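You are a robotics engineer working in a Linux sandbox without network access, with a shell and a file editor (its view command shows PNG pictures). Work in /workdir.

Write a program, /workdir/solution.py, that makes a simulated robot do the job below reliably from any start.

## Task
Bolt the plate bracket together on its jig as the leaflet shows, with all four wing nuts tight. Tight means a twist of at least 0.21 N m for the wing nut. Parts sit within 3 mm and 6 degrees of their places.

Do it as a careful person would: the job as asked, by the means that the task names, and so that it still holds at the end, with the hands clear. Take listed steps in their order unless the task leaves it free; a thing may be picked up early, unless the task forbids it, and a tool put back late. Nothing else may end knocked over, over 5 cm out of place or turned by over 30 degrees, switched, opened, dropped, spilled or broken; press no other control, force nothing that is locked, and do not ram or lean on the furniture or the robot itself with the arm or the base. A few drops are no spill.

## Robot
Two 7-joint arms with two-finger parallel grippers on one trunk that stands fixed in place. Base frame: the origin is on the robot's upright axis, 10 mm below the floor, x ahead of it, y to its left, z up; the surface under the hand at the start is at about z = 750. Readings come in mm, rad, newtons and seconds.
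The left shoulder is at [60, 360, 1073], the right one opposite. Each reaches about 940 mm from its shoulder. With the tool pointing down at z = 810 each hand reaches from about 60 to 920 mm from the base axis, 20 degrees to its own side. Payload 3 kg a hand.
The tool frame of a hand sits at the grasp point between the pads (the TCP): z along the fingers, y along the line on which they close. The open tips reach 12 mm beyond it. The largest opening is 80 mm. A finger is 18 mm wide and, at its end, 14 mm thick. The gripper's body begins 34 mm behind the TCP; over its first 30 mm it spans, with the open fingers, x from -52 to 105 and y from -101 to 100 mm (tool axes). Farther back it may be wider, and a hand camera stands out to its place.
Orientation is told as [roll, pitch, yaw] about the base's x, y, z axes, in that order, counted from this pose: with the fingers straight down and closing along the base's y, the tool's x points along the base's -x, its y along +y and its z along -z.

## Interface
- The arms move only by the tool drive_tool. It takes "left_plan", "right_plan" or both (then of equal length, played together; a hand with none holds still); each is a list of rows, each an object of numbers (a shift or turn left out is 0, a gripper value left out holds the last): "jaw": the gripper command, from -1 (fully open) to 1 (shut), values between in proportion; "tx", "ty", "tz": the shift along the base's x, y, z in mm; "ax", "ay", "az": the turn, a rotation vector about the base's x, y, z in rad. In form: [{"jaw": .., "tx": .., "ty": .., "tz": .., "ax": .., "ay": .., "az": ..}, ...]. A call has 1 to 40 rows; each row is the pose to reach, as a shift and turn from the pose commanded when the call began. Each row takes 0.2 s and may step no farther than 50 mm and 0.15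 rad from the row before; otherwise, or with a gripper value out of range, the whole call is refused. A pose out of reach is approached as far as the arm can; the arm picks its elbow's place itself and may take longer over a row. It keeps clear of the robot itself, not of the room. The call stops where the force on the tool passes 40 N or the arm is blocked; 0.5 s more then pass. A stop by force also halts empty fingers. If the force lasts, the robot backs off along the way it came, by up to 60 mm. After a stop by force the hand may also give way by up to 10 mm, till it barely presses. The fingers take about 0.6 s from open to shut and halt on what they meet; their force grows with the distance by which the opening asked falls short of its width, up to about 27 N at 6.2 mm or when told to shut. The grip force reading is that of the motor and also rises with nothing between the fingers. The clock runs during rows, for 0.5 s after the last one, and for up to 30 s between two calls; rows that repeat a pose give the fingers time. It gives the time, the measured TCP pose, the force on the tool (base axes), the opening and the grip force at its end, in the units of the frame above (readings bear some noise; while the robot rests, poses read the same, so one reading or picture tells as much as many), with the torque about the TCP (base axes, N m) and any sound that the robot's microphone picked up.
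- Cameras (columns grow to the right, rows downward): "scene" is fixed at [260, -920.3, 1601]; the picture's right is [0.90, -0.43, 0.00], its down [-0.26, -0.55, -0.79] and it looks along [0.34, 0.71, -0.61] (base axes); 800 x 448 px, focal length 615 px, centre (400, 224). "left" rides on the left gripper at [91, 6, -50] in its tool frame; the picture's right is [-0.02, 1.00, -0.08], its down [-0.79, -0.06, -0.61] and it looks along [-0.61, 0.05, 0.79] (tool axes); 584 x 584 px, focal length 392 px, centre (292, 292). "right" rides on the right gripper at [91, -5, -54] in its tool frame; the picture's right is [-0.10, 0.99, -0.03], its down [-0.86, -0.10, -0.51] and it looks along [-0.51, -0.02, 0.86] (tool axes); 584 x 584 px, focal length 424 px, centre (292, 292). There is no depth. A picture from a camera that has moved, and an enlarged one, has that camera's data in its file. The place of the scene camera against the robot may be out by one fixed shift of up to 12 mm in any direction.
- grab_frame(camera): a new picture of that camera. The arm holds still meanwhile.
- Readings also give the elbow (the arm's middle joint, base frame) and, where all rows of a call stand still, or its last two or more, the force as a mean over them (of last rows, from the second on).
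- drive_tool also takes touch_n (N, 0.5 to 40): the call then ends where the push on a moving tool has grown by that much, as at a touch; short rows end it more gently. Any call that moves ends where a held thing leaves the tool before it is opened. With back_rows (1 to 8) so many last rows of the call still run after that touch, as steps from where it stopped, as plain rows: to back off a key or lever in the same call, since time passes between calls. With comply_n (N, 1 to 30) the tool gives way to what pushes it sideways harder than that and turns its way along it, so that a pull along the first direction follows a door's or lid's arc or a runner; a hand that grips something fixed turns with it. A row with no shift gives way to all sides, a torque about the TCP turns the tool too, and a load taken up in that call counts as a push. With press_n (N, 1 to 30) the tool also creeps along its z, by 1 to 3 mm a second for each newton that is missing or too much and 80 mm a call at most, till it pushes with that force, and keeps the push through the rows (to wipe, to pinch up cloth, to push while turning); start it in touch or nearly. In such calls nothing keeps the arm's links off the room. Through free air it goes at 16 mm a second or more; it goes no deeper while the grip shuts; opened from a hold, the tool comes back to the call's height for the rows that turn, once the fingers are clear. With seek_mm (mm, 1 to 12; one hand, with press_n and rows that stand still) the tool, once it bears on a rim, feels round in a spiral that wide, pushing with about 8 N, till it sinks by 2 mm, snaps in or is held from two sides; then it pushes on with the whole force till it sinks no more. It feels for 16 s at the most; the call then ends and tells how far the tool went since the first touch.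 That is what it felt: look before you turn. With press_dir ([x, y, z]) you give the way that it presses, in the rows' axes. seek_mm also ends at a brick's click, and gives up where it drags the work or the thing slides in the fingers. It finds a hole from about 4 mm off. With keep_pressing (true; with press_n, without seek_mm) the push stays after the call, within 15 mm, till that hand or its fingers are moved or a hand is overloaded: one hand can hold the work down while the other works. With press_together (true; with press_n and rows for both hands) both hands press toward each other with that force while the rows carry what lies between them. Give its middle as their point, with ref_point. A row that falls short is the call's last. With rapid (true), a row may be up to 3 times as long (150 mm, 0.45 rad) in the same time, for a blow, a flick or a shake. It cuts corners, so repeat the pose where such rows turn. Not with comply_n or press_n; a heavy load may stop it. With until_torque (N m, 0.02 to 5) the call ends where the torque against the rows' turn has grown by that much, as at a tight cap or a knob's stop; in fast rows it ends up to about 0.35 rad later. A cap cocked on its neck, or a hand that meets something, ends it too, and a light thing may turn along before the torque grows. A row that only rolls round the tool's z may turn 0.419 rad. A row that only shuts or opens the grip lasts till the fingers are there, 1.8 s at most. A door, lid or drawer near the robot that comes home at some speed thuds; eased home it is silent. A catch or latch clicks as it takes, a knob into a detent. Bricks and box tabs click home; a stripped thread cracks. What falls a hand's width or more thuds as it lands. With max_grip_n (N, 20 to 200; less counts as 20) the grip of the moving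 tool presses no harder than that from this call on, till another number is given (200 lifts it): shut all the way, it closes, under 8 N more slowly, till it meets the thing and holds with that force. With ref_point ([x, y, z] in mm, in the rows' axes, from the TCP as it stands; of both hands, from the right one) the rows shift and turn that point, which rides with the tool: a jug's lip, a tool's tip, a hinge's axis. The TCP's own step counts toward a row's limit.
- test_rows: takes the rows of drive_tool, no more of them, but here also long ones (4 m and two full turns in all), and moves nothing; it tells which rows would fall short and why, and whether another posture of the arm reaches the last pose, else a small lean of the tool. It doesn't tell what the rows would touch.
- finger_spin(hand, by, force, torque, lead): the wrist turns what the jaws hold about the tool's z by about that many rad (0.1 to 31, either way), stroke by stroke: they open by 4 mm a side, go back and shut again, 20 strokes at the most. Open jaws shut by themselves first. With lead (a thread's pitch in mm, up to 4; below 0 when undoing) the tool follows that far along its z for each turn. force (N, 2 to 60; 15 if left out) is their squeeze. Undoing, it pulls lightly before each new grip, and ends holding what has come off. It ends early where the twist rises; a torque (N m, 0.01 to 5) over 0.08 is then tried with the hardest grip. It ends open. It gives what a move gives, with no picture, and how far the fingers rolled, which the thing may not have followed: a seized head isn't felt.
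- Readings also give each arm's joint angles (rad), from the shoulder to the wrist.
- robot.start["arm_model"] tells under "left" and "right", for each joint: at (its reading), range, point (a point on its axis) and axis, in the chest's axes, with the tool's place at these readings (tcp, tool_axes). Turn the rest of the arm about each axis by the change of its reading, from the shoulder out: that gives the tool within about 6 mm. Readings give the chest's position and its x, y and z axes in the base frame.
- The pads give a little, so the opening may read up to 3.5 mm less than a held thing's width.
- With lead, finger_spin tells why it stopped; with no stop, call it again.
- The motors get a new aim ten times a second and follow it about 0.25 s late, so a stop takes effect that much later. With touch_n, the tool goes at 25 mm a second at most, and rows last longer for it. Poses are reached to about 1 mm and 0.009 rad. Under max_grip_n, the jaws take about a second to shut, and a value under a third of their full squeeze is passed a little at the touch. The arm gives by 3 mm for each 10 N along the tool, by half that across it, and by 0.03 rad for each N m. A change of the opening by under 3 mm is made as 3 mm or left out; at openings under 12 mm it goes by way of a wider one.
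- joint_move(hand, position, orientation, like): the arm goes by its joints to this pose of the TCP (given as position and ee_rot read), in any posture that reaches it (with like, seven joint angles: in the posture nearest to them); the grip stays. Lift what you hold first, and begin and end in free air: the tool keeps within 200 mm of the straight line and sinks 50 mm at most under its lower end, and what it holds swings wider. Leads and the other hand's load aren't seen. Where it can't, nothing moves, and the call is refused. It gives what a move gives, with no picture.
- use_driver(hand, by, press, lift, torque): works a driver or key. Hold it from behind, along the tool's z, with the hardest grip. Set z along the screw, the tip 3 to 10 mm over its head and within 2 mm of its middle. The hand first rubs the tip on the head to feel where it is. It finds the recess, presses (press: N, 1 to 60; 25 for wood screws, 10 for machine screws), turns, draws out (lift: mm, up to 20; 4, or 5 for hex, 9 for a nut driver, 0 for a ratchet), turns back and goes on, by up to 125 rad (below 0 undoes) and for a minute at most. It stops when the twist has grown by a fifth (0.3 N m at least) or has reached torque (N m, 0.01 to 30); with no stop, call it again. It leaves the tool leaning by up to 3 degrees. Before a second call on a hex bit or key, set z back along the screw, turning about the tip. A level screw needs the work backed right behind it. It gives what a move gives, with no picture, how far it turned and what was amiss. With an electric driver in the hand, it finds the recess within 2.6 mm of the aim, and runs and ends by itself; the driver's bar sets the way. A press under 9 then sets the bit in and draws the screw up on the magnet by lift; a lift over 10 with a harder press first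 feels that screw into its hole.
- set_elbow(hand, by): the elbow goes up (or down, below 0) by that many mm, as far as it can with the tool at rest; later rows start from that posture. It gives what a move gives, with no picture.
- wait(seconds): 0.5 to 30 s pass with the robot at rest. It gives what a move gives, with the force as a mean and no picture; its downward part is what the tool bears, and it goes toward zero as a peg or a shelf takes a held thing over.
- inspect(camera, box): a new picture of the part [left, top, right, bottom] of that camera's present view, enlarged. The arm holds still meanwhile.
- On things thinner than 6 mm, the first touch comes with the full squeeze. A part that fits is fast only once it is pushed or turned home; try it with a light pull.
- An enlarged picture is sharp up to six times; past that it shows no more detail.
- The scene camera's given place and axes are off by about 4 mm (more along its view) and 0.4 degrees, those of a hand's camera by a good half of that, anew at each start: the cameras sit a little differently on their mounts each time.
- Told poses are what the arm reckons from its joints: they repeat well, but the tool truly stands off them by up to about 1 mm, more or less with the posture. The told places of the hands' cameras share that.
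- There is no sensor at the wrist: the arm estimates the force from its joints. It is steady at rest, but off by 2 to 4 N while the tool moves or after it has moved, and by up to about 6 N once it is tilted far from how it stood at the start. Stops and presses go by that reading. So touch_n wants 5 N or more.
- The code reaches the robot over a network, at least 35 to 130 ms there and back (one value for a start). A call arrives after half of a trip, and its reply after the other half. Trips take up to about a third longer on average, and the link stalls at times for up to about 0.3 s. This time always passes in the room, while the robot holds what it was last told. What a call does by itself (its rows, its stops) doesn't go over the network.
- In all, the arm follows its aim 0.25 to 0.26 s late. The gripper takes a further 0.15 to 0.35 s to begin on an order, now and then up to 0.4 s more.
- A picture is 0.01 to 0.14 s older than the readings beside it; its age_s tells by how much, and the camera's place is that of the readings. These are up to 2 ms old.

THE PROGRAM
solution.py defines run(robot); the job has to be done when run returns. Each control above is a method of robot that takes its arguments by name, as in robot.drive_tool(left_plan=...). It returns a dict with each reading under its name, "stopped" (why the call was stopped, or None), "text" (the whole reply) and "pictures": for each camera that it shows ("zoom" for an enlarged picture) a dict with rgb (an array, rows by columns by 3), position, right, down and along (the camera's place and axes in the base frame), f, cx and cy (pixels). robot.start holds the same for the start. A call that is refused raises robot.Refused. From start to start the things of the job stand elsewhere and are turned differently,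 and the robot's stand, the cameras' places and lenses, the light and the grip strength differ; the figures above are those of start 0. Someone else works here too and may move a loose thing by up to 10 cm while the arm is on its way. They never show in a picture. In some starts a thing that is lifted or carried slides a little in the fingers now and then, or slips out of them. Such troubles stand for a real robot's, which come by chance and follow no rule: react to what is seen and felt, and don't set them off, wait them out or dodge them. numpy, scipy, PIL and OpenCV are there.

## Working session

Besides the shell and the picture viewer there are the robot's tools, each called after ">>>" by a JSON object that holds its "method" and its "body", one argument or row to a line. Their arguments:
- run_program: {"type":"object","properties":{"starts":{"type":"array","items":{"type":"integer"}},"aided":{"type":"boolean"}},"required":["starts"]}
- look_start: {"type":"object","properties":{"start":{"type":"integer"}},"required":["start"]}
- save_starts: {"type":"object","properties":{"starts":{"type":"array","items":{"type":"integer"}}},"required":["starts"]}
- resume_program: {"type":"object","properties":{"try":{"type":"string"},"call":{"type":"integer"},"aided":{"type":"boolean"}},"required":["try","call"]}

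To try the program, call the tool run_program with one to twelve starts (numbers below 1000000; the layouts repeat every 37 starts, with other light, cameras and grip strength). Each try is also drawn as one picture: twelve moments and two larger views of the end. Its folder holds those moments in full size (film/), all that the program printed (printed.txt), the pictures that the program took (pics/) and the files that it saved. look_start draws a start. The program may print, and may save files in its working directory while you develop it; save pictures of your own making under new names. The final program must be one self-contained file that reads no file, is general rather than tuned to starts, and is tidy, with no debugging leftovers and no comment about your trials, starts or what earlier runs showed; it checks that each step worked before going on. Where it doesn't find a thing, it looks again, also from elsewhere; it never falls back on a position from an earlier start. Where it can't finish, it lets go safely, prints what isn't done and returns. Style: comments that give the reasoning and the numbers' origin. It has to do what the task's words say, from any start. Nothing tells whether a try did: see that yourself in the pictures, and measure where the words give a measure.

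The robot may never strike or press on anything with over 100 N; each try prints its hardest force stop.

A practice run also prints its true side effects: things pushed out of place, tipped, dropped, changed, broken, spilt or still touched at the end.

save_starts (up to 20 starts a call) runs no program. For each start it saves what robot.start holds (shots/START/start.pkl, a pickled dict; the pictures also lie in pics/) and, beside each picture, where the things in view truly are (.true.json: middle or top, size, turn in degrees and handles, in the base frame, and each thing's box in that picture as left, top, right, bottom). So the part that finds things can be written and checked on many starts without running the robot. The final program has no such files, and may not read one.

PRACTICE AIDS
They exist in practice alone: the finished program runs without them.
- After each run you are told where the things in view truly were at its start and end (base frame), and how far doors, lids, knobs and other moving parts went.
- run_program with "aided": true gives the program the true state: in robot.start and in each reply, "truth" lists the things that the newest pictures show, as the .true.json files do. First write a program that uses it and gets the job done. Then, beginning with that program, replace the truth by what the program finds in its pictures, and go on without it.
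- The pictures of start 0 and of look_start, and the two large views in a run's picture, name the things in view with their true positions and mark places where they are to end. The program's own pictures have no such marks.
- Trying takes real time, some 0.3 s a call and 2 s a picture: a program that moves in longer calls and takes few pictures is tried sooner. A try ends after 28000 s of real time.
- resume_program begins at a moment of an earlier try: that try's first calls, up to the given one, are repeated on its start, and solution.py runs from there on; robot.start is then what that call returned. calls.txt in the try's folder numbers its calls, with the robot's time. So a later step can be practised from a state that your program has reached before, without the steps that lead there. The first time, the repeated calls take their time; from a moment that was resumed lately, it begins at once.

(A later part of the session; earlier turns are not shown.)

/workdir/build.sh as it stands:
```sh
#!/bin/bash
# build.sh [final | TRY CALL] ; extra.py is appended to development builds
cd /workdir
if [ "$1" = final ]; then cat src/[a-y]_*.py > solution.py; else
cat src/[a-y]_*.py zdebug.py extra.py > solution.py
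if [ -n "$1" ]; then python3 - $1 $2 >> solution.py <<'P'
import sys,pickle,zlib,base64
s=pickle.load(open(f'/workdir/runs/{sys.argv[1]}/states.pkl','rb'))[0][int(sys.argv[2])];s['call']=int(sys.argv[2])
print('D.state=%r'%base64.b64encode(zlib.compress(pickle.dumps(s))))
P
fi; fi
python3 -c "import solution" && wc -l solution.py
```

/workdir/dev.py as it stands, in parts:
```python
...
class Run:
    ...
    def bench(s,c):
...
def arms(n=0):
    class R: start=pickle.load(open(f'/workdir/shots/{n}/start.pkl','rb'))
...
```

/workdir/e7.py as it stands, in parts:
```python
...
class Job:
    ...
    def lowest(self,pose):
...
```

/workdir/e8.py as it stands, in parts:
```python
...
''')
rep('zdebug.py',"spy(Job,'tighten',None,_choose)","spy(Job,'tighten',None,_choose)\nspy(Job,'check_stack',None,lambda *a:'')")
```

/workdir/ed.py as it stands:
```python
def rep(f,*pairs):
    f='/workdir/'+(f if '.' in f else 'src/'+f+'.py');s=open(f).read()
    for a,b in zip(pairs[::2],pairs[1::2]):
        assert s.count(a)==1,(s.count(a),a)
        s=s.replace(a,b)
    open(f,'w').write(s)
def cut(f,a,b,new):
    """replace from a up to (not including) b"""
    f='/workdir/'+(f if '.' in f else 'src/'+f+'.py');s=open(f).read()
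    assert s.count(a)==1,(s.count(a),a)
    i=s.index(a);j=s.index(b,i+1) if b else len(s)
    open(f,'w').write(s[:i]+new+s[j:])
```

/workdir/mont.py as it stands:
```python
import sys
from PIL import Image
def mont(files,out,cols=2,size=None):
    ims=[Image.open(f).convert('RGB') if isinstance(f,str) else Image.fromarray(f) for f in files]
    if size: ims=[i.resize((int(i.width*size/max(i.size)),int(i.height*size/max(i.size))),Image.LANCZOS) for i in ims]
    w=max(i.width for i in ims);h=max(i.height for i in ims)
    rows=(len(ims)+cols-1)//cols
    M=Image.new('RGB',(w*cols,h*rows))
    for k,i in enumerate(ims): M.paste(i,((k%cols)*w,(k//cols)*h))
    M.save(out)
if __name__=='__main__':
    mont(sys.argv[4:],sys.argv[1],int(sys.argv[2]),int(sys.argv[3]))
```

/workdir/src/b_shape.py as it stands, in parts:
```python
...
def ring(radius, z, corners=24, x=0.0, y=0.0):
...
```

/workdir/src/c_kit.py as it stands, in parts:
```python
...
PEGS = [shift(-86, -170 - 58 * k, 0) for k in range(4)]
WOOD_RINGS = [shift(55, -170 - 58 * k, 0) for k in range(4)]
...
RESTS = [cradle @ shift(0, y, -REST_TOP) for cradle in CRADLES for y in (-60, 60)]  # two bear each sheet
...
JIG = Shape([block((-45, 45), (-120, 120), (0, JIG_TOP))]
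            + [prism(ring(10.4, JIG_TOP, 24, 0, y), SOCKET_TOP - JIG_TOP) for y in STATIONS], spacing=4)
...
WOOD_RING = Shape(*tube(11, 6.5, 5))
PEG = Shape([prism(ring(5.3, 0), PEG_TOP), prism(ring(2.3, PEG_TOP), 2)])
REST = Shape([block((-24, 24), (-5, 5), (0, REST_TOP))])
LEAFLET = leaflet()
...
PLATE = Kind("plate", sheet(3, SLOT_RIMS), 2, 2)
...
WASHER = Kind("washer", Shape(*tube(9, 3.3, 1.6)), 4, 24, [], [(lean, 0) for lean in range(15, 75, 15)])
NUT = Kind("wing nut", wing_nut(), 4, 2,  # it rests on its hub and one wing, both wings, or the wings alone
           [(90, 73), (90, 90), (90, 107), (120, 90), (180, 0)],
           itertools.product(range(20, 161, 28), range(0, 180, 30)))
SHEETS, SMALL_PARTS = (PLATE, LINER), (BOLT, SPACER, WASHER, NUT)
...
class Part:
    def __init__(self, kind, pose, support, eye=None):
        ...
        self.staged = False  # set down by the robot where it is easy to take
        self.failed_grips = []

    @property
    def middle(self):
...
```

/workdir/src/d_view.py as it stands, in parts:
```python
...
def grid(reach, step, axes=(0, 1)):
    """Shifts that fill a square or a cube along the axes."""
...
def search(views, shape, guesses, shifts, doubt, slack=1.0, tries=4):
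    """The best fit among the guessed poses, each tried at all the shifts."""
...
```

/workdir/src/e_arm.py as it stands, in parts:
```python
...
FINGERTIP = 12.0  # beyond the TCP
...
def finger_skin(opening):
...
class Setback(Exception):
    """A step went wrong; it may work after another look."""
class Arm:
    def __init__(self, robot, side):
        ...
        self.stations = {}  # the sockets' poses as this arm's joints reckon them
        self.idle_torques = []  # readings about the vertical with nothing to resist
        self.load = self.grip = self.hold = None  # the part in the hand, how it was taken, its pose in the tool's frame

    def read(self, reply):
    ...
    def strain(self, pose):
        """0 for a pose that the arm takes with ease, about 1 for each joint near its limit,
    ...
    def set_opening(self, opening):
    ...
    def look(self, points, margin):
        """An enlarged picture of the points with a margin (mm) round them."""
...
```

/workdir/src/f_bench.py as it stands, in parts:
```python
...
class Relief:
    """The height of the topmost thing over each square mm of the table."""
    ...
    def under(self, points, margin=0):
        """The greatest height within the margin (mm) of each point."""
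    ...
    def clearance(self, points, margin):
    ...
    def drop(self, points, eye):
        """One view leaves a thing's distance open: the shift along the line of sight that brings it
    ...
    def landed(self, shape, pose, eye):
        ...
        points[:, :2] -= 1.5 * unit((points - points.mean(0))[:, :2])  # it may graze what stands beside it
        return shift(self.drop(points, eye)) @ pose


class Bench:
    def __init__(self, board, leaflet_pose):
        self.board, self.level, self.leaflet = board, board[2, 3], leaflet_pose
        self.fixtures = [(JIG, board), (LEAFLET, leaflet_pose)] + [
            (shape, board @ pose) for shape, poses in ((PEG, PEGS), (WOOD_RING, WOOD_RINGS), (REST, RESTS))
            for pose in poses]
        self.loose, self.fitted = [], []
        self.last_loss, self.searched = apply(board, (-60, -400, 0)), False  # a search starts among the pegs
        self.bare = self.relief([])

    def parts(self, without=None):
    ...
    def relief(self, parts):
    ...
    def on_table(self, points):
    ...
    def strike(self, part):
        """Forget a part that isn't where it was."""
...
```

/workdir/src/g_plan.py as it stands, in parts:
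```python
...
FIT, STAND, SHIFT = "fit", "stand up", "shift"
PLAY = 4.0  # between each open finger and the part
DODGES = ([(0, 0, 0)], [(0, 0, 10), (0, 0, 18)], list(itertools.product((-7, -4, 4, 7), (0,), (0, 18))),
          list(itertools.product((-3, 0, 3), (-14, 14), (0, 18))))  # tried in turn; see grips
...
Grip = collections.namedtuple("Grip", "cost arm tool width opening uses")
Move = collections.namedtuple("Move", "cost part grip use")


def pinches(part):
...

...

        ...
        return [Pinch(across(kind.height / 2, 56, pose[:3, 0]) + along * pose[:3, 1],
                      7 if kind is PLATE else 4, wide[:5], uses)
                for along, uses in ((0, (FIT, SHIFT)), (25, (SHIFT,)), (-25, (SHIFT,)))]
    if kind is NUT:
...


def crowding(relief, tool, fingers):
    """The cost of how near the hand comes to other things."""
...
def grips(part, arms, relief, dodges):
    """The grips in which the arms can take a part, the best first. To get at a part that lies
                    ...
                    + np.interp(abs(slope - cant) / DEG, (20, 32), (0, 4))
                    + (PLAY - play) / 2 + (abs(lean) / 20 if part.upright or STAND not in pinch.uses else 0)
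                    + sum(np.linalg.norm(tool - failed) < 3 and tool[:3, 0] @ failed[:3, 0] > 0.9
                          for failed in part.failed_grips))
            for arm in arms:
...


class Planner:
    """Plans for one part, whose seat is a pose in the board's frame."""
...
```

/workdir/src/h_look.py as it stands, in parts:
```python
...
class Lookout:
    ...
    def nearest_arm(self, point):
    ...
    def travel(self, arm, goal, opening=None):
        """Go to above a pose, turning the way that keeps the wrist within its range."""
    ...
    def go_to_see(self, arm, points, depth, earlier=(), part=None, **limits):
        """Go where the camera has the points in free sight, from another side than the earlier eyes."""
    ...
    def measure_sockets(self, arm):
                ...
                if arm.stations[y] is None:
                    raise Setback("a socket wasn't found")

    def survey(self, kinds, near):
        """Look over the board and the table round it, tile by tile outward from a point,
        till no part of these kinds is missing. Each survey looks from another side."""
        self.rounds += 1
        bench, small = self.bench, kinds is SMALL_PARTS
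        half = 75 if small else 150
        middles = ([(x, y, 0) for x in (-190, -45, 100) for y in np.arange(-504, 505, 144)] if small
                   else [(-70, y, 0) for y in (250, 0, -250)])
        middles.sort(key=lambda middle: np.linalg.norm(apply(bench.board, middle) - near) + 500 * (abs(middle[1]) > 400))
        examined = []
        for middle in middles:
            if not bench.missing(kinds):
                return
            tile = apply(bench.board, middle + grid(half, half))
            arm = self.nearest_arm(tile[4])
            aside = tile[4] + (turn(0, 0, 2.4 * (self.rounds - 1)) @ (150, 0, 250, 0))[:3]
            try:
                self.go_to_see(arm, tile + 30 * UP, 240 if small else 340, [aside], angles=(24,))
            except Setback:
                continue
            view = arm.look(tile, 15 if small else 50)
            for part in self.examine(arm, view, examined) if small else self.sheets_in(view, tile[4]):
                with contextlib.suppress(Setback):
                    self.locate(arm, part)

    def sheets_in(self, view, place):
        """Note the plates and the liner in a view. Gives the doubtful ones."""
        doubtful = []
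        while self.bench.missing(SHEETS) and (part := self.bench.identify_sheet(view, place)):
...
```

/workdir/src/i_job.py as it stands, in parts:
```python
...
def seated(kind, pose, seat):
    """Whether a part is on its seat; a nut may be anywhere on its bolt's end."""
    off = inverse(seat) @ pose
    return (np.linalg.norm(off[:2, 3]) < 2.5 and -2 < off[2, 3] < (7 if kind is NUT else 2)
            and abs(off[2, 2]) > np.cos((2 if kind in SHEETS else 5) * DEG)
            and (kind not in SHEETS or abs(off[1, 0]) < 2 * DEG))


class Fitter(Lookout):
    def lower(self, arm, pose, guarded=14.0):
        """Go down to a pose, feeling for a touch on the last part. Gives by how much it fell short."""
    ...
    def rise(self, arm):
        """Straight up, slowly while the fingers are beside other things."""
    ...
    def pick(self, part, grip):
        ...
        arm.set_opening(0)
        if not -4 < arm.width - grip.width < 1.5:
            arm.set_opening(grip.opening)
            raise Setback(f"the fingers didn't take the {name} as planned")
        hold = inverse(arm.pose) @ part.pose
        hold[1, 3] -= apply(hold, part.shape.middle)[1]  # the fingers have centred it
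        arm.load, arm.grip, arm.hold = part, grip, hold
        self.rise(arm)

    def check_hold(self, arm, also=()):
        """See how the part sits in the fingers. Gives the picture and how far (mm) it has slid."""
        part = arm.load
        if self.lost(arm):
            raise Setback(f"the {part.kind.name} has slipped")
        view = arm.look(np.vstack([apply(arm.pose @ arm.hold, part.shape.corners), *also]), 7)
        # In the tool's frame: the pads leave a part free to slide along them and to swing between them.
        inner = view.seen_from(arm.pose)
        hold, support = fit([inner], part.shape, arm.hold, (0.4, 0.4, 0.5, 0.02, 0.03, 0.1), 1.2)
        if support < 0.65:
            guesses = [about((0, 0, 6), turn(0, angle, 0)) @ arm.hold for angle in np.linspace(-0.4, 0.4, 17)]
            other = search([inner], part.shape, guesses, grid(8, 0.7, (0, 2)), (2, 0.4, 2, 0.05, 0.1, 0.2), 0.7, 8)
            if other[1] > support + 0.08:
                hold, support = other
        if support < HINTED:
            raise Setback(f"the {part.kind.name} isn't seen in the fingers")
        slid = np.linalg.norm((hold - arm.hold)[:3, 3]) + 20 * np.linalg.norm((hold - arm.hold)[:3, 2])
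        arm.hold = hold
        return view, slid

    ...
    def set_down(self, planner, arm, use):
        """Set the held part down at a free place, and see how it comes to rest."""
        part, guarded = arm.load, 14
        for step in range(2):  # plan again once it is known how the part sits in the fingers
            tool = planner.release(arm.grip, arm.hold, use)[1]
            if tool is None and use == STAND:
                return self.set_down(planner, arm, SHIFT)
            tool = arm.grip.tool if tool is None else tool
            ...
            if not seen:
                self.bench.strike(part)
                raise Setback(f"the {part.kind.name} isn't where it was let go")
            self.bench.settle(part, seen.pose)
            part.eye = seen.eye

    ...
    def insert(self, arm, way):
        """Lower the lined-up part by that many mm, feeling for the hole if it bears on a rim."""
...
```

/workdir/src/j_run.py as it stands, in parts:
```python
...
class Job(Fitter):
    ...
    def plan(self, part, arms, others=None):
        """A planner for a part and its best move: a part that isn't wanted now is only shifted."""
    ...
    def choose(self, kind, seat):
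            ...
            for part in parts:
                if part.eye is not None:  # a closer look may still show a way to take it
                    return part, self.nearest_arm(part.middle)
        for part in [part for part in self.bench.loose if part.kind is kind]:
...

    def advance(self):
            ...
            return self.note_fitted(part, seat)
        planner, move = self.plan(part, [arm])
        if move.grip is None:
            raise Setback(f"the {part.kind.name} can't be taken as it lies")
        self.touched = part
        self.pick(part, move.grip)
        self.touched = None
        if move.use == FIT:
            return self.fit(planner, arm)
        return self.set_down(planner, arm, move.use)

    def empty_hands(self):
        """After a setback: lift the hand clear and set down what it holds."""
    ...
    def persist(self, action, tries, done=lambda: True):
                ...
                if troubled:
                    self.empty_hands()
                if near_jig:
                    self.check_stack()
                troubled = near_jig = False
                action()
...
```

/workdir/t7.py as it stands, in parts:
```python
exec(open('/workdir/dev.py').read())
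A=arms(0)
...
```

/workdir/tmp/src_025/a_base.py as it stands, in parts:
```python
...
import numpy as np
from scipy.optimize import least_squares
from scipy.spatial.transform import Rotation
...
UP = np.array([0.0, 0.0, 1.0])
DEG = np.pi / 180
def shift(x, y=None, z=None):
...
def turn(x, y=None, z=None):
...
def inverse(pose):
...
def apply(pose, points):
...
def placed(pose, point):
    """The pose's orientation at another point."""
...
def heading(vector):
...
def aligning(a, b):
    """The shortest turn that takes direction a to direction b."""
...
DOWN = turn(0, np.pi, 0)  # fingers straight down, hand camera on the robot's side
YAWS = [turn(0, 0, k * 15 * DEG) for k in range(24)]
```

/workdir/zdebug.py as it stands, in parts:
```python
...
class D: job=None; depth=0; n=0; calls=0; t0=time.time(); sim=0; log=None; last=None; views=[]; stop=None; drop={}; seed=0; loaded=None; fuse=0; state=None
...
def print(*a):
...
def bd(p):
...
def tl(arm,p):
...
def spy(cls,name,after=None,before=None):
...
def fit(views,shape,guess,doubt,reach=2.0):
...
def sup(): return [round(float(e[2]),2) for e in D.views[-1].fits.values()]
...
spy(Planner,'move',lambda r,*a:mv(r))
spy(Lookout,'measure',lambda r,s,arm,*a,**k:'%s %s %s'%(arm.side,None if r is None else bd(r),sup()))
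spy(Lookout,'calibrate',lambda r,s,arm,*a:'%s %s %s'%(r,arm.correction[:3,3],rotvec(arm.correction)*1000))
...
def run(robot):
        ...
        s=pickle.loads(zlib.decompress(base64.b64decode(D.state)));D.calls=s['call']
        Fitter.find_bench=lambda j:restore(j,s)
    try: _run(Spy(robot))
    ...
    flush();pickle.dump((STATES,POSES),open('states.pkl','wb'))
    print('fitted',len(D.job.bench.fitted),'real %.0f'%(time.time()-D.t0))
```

```bash
cd /workdir && cp -r src tmp/src_028 && cat > tmp/e.py <<'E'
import sys;sys.path.insert(0,'/workdir')
from ed import *
rep('g_plan',
'''Move = collections.namedtuple("Move", "cost part grip use")
''','''Move = collections.namedtuple("Move", "cost part grip use")
Drag = collections.namedtuple("Drag", "arm tool way")
''',
'''                      7 if kind is PLATE else 4, wide[:5], uses)
                for along, uses in ((0, (FIT, SHIFT)), (25, (SHIFT,)), (-25, (SHIFT,)))]''',
'''                      7 if kind is PLATE else 4, wide[:5], (SHIFT,) if along else (FIT, SHIFT))
                for along in range(-88, 89, 22)]''',
'''                    + (PLAY - play) / 2 + (abs(lean) / 20 if part.upright or STAND not in pinch.uses else 0)
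''','''                    + (PLAY - play) / 2 + (abs(lean) / 20 if part.upright or STAND not in pinch.uses else 0)
                    + np.interp(np.linalg.norm(pinch.ends.mean(0) - part.middle), (20, 90), (0, 2))
''')
s=open('/workdir/src/g_plan.py').read().rstrip('\n')
s+='''

    def drag(self):
        """Where no finger fits beside the part, the shut fingertips can bear on its top and drag it:
        as short a way as brings it to where it can be taken, or else as far as it goes."""
        part, ways = self.part, []
        points = apply(part.pose, part.shape.points[::3])
        for length, yaw in itertools.product((15, 30, 60, 110), YAWS[::2]):
            way = (turn(0, 0, heading(part.pose[:3, 1])) @ yaw)[:3, 0] * length
            path = np.linspace(0 * way, way, 1 + length // 3)
            # It may graze things by 2 mm, and go on lying under what it lies under now.
            beneath = np.min([self.relief.under(points + path[:, None] + aside) for aside in ring(2.5, 0, 4)], 0)
            sunk = np.mean(points[:, 2] + 2 < beneath, 1)
            if sunk.max() <= sunk[0] + 0.005 and self.bench.on_table(points + way).all():
                moved = Part(part.kind, shift(0.8 * way) @ part.pose, part.support)  # it lags a little
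                costs = [grip.cost for grip in grips(moved, self.arms, self.relief, DODGES[0] + DODGES[1])]
                ways.append((min(costs) + length / 30 if costs else 20 - length / 30, path))
        for _, path in sorted(ways, key=lambda entry: entry[0]):
            if drag := self.drag_along(path):
                return drag
        return None

    def drag_along(self, path):
        """The drag that bears nearest to the part's middle and touches nothing else on the way."""
        part, tools = self.part, []
        own, fingers = Relief(0, [(part.shape, part.pose)]), finger_skin(0)
        for yaw, aside in itertools.product(YAWS, grid(24, 3)):
            tool = shift(part.middle + aside) @ turn(0, 0, heading(path[-1])) @ yaw @ DOWN
            tips = apply(tool, fingers[fingers[:, 2] == FINGERTIP])
            tops = own.under(tips)
            borne = tops > tops.max() - 0.5
            if borne.sum() > 1 and tops.max() > self.relief.under(tips + path[:, None], 2).max() + 0.5:
                tool[2, 3] = tops.max() + FINGERTIP
                tools.append((np.linalg.norm((tips[borne].mean(0) - part.middle)[:2]) + np.linalg.norm(aside) / 5, tool))
        for _, tool in sorted(tools, key=lambda entry: entry[0]):
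            poses = [shift(step) @ tool for step in path]
            arm = min(self.arms, key=lambda arm: arm.strain(poses[0]) + arm.strain(poses[-1]))
            if all(arm.strain(pose) + crowding(self.relief, pose, apply(pose, fingers)) < 3
                   and self.relief.clearance(apply(pose, fingers), 1) > 0 for pose in poses):
                return Drag(arm, tool, path[-1])
        return None


'''
open('/workdir/src/g_plan.py','w').write(s)

rep('f_bench',
'''        self.board, self.level, self.leaflet = board, board[2, 3], leaflet_pose
        self.fixtures = [(JIG, board), (LEAFLET, leaflet_pose)] + [
            (shape, board @ pose) for shape, poses in ((PEG, PEGS), (WOOD_RING, WOOD_RINGS), (REST, RESTS))
            for pose in poses]
        self.loose, self.fitted = [], []
        self.last_loss, self.searched = apply(board, (-60, -400, 0)), False  # a search starts among the pegs
        self.bare = self.relief([])
''','''        self.level, self.leaflet = board[2, 3], leaflet_pose
        self.loose, self.fitted = [], []
        self.last_loss, self.searched = apply(board, (-60, -400, 0)), False  # a search starts among the pegs
        self.lay_board(board)

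    def lay_board(self, board):
        self.board = board
        self.fixtures = [(JIG, board), (LEAFLET, self.leaflet)] + [
            (shape, board @ pose) for shape, poses in ((PEG, PEGS), (WOOD_RING, WOOD_RINGS), (REST, RESTS))
            for pose in poses]
        self.bare = self.relief([])
''')
rep('c_kit','''        self.failed_grips = []
''','''        self.failed_grips = []
        self.stuck = False  # no way to move it was found
''')
rep('e_arm','''        self.idle_torques = []''','''        self.overview = self.jig_seen = None  # its place to look at the whole jig from, and the jig as seen from there
        self.idle_torques = []''')
rep('h_look','''                    raise Setback("a socket wasn't found")
''','''                    raise Setback("a socket wasn't found")
        self.go_to_see(arm, apply(self.bench.board, JIG.corners[4:8]), 290, angles=(24,))
        arm.overview = arm.aim
        arm.jig_seen = self.see_jig(arm)

    def see_jig(self, arm):
        board = self.bench.board
        view = arm.look(board[:3, 3], 200)
        view.screens += [(part.shape, part.pose) for part in self.bench.parts()]
        for reach, yaws in ((6, (0,)), (110, range(-20, 21, 2))):
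            pose, support = search([view], JIG, [board @ turn(0, 0, yaw * DEG) for yaw in yaws], grid(reach, 2),
                                   (5, 5, 1e-3, 1e-5, 1e-5, 0.05), 2)
            if support > 0.6:
                return pose
        raise Setback("the jig wasn't seen")

    def check_jig(self, arm):
        """The board lies loose on the table, and a finger that catches on it moves it. Follow any
        move that is more than the 1 mm by which the arm's posture alone can change the view."""
        self.travel(arm, arm.overview, 70)
        motion = self.see_jig(arm) @ inverse(arm.jig_seen)
        corners = apply(self.bench.board, JIG.corners)
        if np.linalg.norm(apply(motion, corners) - corners, axis=1).max() > 1.5:
            self.bench.lay_board(motion @ self.bench.board)
            for part in self.bench.parts():
                part.pose = motion @ part.pose
            for each in self.arms:
                each.jig_seen = motion @ each.jig_seen
                each.stations = {y: motion @ pose for y, pose in each.stations.items()}
''')
rep('i_job','''        if not -4 < arm.width - grip.width < 1.5:
            arm.set_opening(grip.opening)
            raise Setback(f"the fingers didn't take the {name} as planned")
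        hold = inverse(arm.pose) @ part.pose
        hold[1, 3] -= apply(hold, part.shape.middle)[1]  # the fingers have centred it
        arm.load, arm.grip, arm.hold = part, grip, hold
        self.rise(arm)
''','''        hold = inverse(arm.pose) @ part.pose
        hold[1, 3] -= apply(hold, part.shape.middle)[1]  # the fingers have centred it
        # A nut that is taken by one wing swivels till the pads span about 10 mm, which is good enough to shift it.
        least = 7 if part.kind is NUT and grip.width < 20 else grip.width - 4
        # No part weighs 6 N: what pulls harder than that is fast on the board.
        if (not least < arm.width < grip.width + 1.5
                or arm.drive([shift(0, 0, 6) @ arm.aim], stride=3, rest=1) or arm.force[2] < -6):
            arm.set_opening(grip.opening)
            raise Setback(f"the fingers didn't take the {name} as planned")
        arm.load, arm.grip, arm.hold = part, grip._replace(width=min(grip.width, arm.width + 2)), hold
        self.rise(arm)

    def drag(self, part, arm, tool, way):
        """Drag a part by its top. Where it ends up is looked for afresh."""
        self.travel(arm, tool, 0)
        if self.lower(arm, tool) > 4:
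            raise Setback(f"the fingers met something on their way to the {part.kind.name}")
        arm.drive([arm.aim] * 3 + [shift(way) @ arm.aim], stride=4, press_n=6)
        arm.aim = arm.pose
        part.pose = shift(way) @ part.pose
        self.bench.strike(part)
        self.rise(arm)
''',
'''        part, guarded = arm.load, 14
''','''        part, guarded = arm.load, 14
        if part.kind in SHEETS:  # taken by one end it may hang down, and must be lifted higher
            with contextlib.suppress(Setback):
                self.check_hold(arm)
''')
rep('j_run','''                if part.eye is not None:  # a closer look may still show a way to take it
''','''                if not part.stuck:  # a closer look may still show a way to move it
''',
'''        planner, move = self.plan(part, [arm])
        if move.grip is None:
            raise Setback(f"the {part.kind.name} can't be taken as it lies")
        self.touched = part
        self.pick(part, move.grip)
        self.touched = None
        if move.use == FIT:
            return self.fit(planner, arm)
        return self.set_down(planner, arm, move.use)
''','''        return self.handle(part, arm)

    def handle(self, part, arm):
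        planner, move = self.plan(part, [arm])
        if move.grip is None:
            planner, move = self.plan(part, self.arms)
        self.touched = part
        if (move.grip is None or len(part.failed_grips) > 2) and (drag := planner.drag()):
            self.drag(part, *drag)
            return self.check_jig(drag.arm)
        if move.grip is None:
            part.stuck = True
            raise Setback(f"the {part.kind.name} can't be moved as it lies")
        self.pick(part, move.grip)
        self.touched = None
        if move.use == FIT:
            return self.fit(planner, move.grip.arm)
        return self.set_down(planner, move.grip.arm, move.use)
''',
'''            part = arm.load
            if part and arm.width < 1:
                part.pose, arm.load = arm.pose @ arm.hold, None
''','''            part, pose = arm.load, arm.pose
            self.rise(arm)
            if part and arm.width < 1:
                part.pose, arm.load = pose @ arm.hold, None
''','''                    self.bench.strike(part)
            self.rise(arm)
''','''                    self.bench.strike(part)
''',
'''                    self.empty_hands()
                if near_jig:''','''                    self.empty_hands()
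                    if all(arm.jig_seen is not None for arm in self.arms):
                        self.check_jig(self.nearest_arm(self.bench.board[:3, 3]))
                if near_jig:''')
rep('i_job','''    """Whether a part is on its seat; a nut may be anywhere on its bolt's end."""
    off = inverse(seat) @ pose
    return (np.linalg.norm(off[:2, 3]) < 2.5 and -2 < off[2, 3] < (7 if kind is NUT else 2)
            and abs(off[2, 2]) > np.cos((2 if kind in SHEETS else 5) * DEG)
            and (kind not in SHEETS or abs(off[1, 0]) < 2 * DEG))
''','''    """Whether a part is on its seat. A nut may be anywhere on its bolt's end, and is given the benefit
    of the doubt: beside the bolt it would be 9.5 mm off, and taken up again it would lift the bracket."""
    off = inverse(seat) @ pose
    aside, above, lean = (6, 7, 12) if kind is NUT else (2.5, 2, 2) if kind in SHEETS else (3.5, 2, 5)
    return (np.linalg.norm(off[:2, 3]) < aside and -2 < off[2, 3] < above and abs(off[2, 2]) > np.cos(lean * DEG)
            and (kind not in SHEETS or abs(off[1, 0]) < 2 * DEG))
''')
rep('zdebug.py','''spy(Lookout,'measure',''','''spy(Planner,'drag',lambda r,*a:'none' if r is None else '%s way %s'%(tl(r.arm,r.tool),r.way@D.job.bench.board[:3,:3]))
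spy(Lookout,'see_jig',lambda r,s,arm:'%s %s %s'%(arm.side,bd(r),sup()))
spy(Lookout,'measure',''',
'''        Fitter.find_bench=lambda j:restore(j,s)''','''        def fb(j):
            restore(j,s)
            for arm in sorted(j.arms,key=lambda a:a not in j.out):
                j.go_to_see(arm, apply(j.bench.board, JIG.corners[4:8]), 290, angles=(24,));arm.overview=arm.aim;arm.jig_seen=j.see_jig(arm)
        Fitter.find_bench=fb''',
'''    print('fitted',len(D.job.bench.fitted),'real %.0f'%(time.time()-D.t0))''','''    import resource;print('fitted',len(D.job.bench.fitted),'real %.0f'%(time.time()-D.t0),'MB',resource.getrusage(0).ru_maxrss//1024)''')
E
python3 tmp/e.py && cat t7.py && cat > t13.py <<'E'
from dev import *
A=arms(0)
for a in sys.argv[1:]:
    n,c,k=a.split(':');R=Run(n);b=R.bench(int(c))
    for p in b.loose:
        if p.kind.name.startswith(k):
            print(n,R.bd(p.pose))
            pl=Planner(b,A,p,shift(0,0 if p.kind in SHEETS else 30,45));t=time.time();m=pl.move(A,(FIT,STAND,SHIFT))
            print('  move',m.grip and (m.use,round(m.cost,1),(inverse(p.pose)@m.grip.tool)[:3,3].round(1),m.grip.tool[:3,2].round(2)),'%.1fs'%(time.time()-t));t=time.time();d=pl.drag()
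            print('  drag',d and (d.arm.side,R.bd(d.tool),(d.way@b.board[:3,:3]).round()),'%.1fs'%(time.time()-t))
E
python3 t13.py 028_start75:364:plate 028_start81:340:plate 028_start87:396:plate 028_start90:238:liner 028_start91:639:plate 028_start86:999:plate 028_start82:818:wing
```

```text
exec(open('/workdir/dev.py').read())
A=arms(0)
for a in sys.argv[1:]:
    name,c,k=a.split(':');r=Run(name);b=r.bench(int(c));seat=list(steps())[len(b.fitted)][1]
    for p in b.loose:
        if p.kind.name.endswith(k):
            t=time.time();m=Planner(b,A,p,seat).move(A,(FIT,STAND,SHIFT));print(r.bd(p.pose),'->',m.use,round(m.cost,2),m.grip and (m.grip.arm.side,m.grip.width.round(1),r.bd(m.grip.tool)),round(time.time()-t,1))
028_start75 [-47.4  26.3  16.6] t35.5 y-179.9
  move None 0.2s
  drag ('left', '[-57.3  26.1  31.9] t180.0 y-11.4', array([   0., -110.,    0.])) 1.1s
028_start81 [-58.3  23.9   7.2] t14.4 y179.7
  move None 0.3s
  drag ('left', '[-67.7  24.   22.3] t180.0 y-13.8', array([  1., 110.,  -0.])) 1.3s
028_start87 [ -2.8 152.2  12.6] t26.5 y54.9
  move None 0.3s
  drag ('left', '[  3.5 158.8  28.1] t180.0 y-15.2', array([ 49., -35.,   0.])) 0.8s
028_start90 [-41.9  20.4  16.3] t35.2 y0.3
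  move None 0.2s
  drag ('left', '[-52.5  23.1  33.7] t180.0 y-63.1', array([ -0., 110.,  -0.])) 1.1s
028_start91 [-60.2  59.1   7.1] t9.8 y-0.8
  move ('shift', np.float64(5.5), array([ 0.8, 88. ,  6.4]), array([ 0., -0., -1.])) 0.1s
  drag ('left', '[-69.4  60.1  22.2] t180.0 y-3.1', array([-26., -15.,  -0.])) 1.9s
028_start86 [-48.    0.9   8.7] t18.7 y-0.1
  move None 0.3s
  drag ('left', '[-57.5   1.8  23.9] t180.0 y-39.1', array([  0., 110.,  -0.])) 1.7s
028_start82 [-242.1 -206.6   -3.4] t89.9 y6.0
  move None 0.2s
  drag ('left', '[-233.9 -205.7   15.1] t180.0 y-3.7', array([-9., 12., -0.])) 0.6s
```

```bash
cd /workdir && cat > tmp/e.py <<'E'
import sys;sys.path.insert(0,'/workdir')
from ed import *
rep('a_base','import least_squares','import least_squares, linprog')
rep('f_bench','''        return shift(self.drop(points, eye)) @ pose
''','''        return shift(self.drop(points, eye)) @ pose

    def laid(self, sheet_pose):
        """How a sheet comes to lie there: in the plane above all things that puts its middle lowest."""
        level = placed(turn(0, 0, heading(sheet_pose[:3, 1]) - np.pi / 2), sheet_pose[:3, 3])
        points = grid(100, 4) * (0.25, 1, 1)
        rise_x, rise_y, level[2, 3] = linprog(UP, -(points + UP), -self.under(apply(level, points)), bounds=(None, None)).x
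        return level @ aligning(UP, (-rise_x, -rise_y, 1))
''')
rep('g_plan','''                moved = Part(part.kind, shift(0.8 * way) @ part.pose, part.support)  # it lags a little
''','''                pose = shift(0.8 * way) @ part.pose  # it lags a little
                moved = Part(part.kind, self.relief.laid(pose) if part.kind in SHEETS else pose, part.support)
''')
E
python3 tmp/e.py; python3 t13.py 028_start75:364:plate 028_start81:340:plate 028_start87:396:plate 028_start90:238:liner 028_start91:639:plate 028_start86:999:plate
cat > extra.py <<'E'
D.stop=lambda j,k,s: k is WASHER or D.sim>1200
E
./build.sh 028_start75 364
```

```text
028_start75 [-47.4  26.3  16.6] t35.5 y-179.9
  move None 0.2s
  drag ('left', '[-57.3  26.1  31.9] t180.0 y-11.4', array([   0., -110.,    0.])) 1.4s
028_start81 [-58.3  23.9   7.2] t14.4 y179.7
  move None 0.3s
  drag ('left', '[-67.7  24.   22.3] t180.0 y-13.8', array([-15.,  26.,  -0.])) 1.2s
028_start87 [ -2.8 152.2  12.6] t26.5 y54.9
  move None 0.3s
  drag ('left', '[  3.5 158.8  28.1] t180.0 y-15.2', array([-12.,   9.,  -0.])) 4.2s
028_start90 [-41.9  20.4  16.3] t35.2 y0.3
  move None 0.2s
  drag ('left', '[-52.5  23.1  33.7] t180.0 y-63.1', array([ -0., 110.,  -0.])) 1.5s
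028_start91 [-60.2  59.1   7.1] t9.8 y-0.8
  move ('shift', np.float64(5.5), array([ 0.8, 88. ,  6.4]), array([ 0., -0., -1.])) 0.1s
  drag ('left', '[-69.4  60.1  22.2] t180.0 y-3.1', array([-15.,   0.,  -0.])) 1.2s
028_start86 [-48.    0.9   8.7] t18.7 y-0.1
  move None 0.3s
  drag ('left', '[-57.5   1.8  23.9] t180.0 y-39.1', array([-110.,    0.,   -0.])) 3.6s
2132 solution.py
```

>>> {"method": "resume_program", "body": {
  "try": "028_start75",
  "call": 364
}}

```text
start 75: the program ran to its end; ended at 793 s after 60 calls; force stops 0; side effects: none; picture: runs/029_start75/film.png
truly, at the start (base frame, mm): slim bracket plate middle [587.0, 198.0, 760.0], turned -92.0 degrees; grey felt liner middle [689.0, 399.0, 761.0], turned 161.0 degrees; slim bracket plate middle [693.0, 500.0, 760.0], turned 173.0 degrees; long bolt middle [824.0, -182.0, 755.0], turned -91.0 degrees; white spacer middle [530.0, 236.0, 752.0], turned -180.0 degrees; wide washer middle [632.0, 26.0, 755.0], turned 78.0 degrees; long bolt middle [600.0, -16.0, 764.0], turned -114.0 degrees; white spacer middle [565.0, -34.0, 752.0], turned 57.0 degrees; wide washer middle [630.0, -31.0, 755.0], turned -107.0 degrees; long bolt middle [510.0, -123.0, 764.0], turned -156.0 degrees; white spacer middle [553.0, -105.0, 752.0], turned -73.0 degrees; wide washer middle [628.0, -89.0, 755.0], turned -111.0 degrees; long bolt middle [632.0, -177.0, 764.0], turned -11.0 degrees; white spacer middle [526.0, -34.0, 752.0], turned 159.0 degrees; wide washer middle [627.0, -147.0, 755.0], turned 69.0 degrees; wing nut middle [510.0, 64.0, 751.0], turned -5.0 degrees
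truly, at the end (base frame, mm): slim bracket plate middle [718.0, 185.0, 775.0], turned -92.0 degrees; grey felt liner middle [714.0, 183.0, 777.0], turned 88.0 degrees; slim bracket plate middle [667.0, 147.0, 755.0], turned 88.0 degrees; long bolt middle [713.0, 272.0, 779.0], turned -88.0 degrees; white spacer middle [698.0, 90.0, 782.0], turned -179.0 degrees; wide washer middle [632.0, 26.0, 755.0], turned 78.0 degrees; long bolt middle [707.0, 92.0, 779.0], turned -163.0 degrees; white spacer middle [700.0, 150.0, 783.0], turned 92.0 degrees; wide washer middle [630.0, -31.0, 755.0], turned -107.0 degrees; long bolt middle [709.0, 152.0, 779.0], turned -165.0 degrees; white spacer middle [703.0, 270.0, 783.0], turned -55.0 degrees; wide washer middle [629.0, -89.0, 755.0], turned -111.0 degrees; long bolt middle [711.0, 212.0, 779.0], turned -59.0 degrees; white spacer middle [701.0, 210.0, 783.0], turned -169.0 degrees; wide washer middle [627.0, -147.0, 755.0], turned 69.0 degrees; wing nut middle [512.0, 63.0, 751.0], turned -5.0 degrees
[422] Not finished: too many tries have failed. Parts still to fit: {'plate': 1, 'washer': 4, 'wing nut': 4}. Wing nuts tight: 0 of 4.
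[424] fitted 10 real 518 MB 360
```

```bash
cd /workdir && W=220 ./lg 029 75 0 999 "survey\|choose\|identify ->.*None\|move -> none" | head -40; ./tr 029 75 372 400; python3 mont.py tmp/a.png 3 500 $(ls runs/029_start75/d*.jpg | head -9)
```

```text
368 see_jig -> left [-0.7 -0.1 -0. ] t0.0 y0.0 [0.81]
371 see_jig -> right [-1.6 0.5 -0. ] t0.0 y0.1 [0.86]
376 measure -> left [-47.3 26.0 16.65] t35.5 y-179.8 [0.78]
376 drag -> L [-57.3 28.8 31.57] lean0 roll-169 way [0.2 -110. 0.01]
379 lower -> -0.2 L [-57.3 28.8 31.57] lean0 roll-169
380 . {'press_n': 6} F [-2.8, 2.1, 3.1] T [0.01, -0.07, 0.15] w 0.0 at [-56.7 -80.5 24.84] 
383 !! Trying again: the jig wasn't seen.
386 !! Trying again: the jig wasn't seen.
389 !! Trying again: the jig wasn't seen.
392 !! Trying again: the jig wasn't seen.
395 !! Trying again: the jig wasn't seen.
398 !! Trying again: the jig wasn't seen.
401 !! Trying again: the jig wasn't seen.
404 !! Trying again: the jig wasn't seen.
407 !! Trying again: the jig wasn't seen.
410 !! Trying again: the jig wasn't seen.
413 !! Trying again: the jig wasn't seen.
416 !! Trying again: the jig wasn't seen.
419 !! Trying again: the jig wasn't seen.
422 !! Trying again: the jig wasn't seen.
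422 !! Not finished: too many tries have failed. Parts still to fit: {'plate': 1, 'washer': 4, 'wing nut': 4}. Wing nuts tight: 0 of 4.
424 !! fitted 10 real 518 MB 360
372 713.7 r at [-261. -778.3 259.5] r0 err [0.7 -0.2 0.4] [0.1 0.1 -0.1] F [-1.5 -0.8 2.4] 0.33 w 70.4 
373 717.1 l at [-90. 53. 218.8] r-33 err [-0.3 0.3 0.8] [-0. 0.2 -0. ] F [1.6 0.5 -1.5] 0.17 w 70.0 
375 721.4 l at [-13.1 57. 219.1] r-124 err [-0.2 0.4 0.3] [0.2 0. -0.2] F [-0.3 -0.8 0.9] 0.24 w 70.0 
377 727.0 l at [-57. 27.8 90.5] r-169 err [-0.3 1. 0.4] [0.3 -0.2 -0. ] F [0.4 -0.1 -0.7] 0.19 w 0.0 
378 728.2 l at [-57.4 28.3 45.1] r-169 err [0.1 0.5 0.4] [0.3 -0.2 -0. ] F [0.9 0.2 0.2] 0.18 w 0.0 
379 729.6 l at [-57.6 28.1 31.3] r-169 err [0.3 0.7 0.2] [0.3 -0.2 -0. ] F [1.3 -3.8 1. ] 0.34 w 0.0 
380 736.4 l at [-56.8 -80.5 24.8] r-159 err [-0.3 -0.6 6.7] [0. 0.1 -0.2] F [-2.8 2.1 3.1] 0.15 w 0.0 
381 738.2 l at [-57.1 -81.2 88.5] r-159 err [0.3 0.7 2.5] [0.1 -0.1 0.1] F [-0.4 0.3 -1. ] 0.14 w 0.0 
382 743.5 l at [-45.2 40.7 300.2] r-33 err [-0.2 0.5 -0.3] [0.3 0.1 -0.1] F [2.2 0. -2. ] 0.2 w 69.6 
384 745.4 l at [-45.2 40.7 300.1] r-33 err [-0.2 0.5 -0.2] [0.3 0.1 -0.1] F [2.2 0.1 -1.8] 0.19 w 69.6 
385 746.8 l at [-45.2 40.7 300.1] r-33 err [-0.2 0.5 -0.2] [0.3 0.1 -0.1] F [2.2 -0.1 -1.7] 0.2 w 69.6 
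387 748.8 l at [-45.2 40.7 300.1] r-33 err [-0.2 0.5 -0.2] [0.3 0.1 -0.1] F [2.2 0.1 -1.9] 0.19 w 69.6 
388 750.2 l at [-45.2 40.7 300.1] r-33 err [-0.2 0.5 -0.2] [0.3 0.1 -0.1] F [2.2 -0.2 -1.8] 0.2 w 69.6 
390 752.1 l at [-45.2 40.7 300.1] r-33 err [-0.2 0.5 -0.2] [0.3 0.1 -0.1] F [2.4 0.1 -2. ] 0.2 w 69.6 
391 753.5 l at [-45.2 40.7 300.1] r-33 err [-0.2 0.5 -0.2] [0.3 0.1 -0.1] F [2.2 0. -2. ] 0.2 w 69.6 
393 755.5 l at [-45.2 40.7 300.1] r-33 err [-0.2 0.5 -0.2] [0.3 0.1 -0.1] F [2.2 0. -1.9] 0.2 w 69.6 
394 756.9 l at [-45.2 40.7 300.1] r-33 err [-0.2 0.5 -0.2] [0.3 0.1 -0.1] F [2.3 -0.1 -1.8] 0.2 w 69.6 
396 758.9 l at [-45.2 40.7 300.1] r-33 err [-0.2 0.5 -0.2] [0.3 0.1 -0.1] F [2.3 0. -1.9] 0.2 w 69.6 
397 760.3 l at [-45.2 40.7 300.1] r-33 err [-0.2 0.5 -0.2] [0.3 0.1 -0.1] F [2.3 0.1 -1.8] 0.19 w 69.6 
399 762.2 l at [-45.2 40.7 300.1] r-33 err [-0.2 0.5 -0.2] [0.3 0.1 -0.1] F [2.2 0.1 -1.8] 0.2 w 69.6 
400 763.6 l at [-45.2 40.7 300.1] r-33 err [-0.2 0.5 -0.2] [0.3 0.1 -0.1] F [2.4 0. -2. ] 0.19 w 69.6 
```

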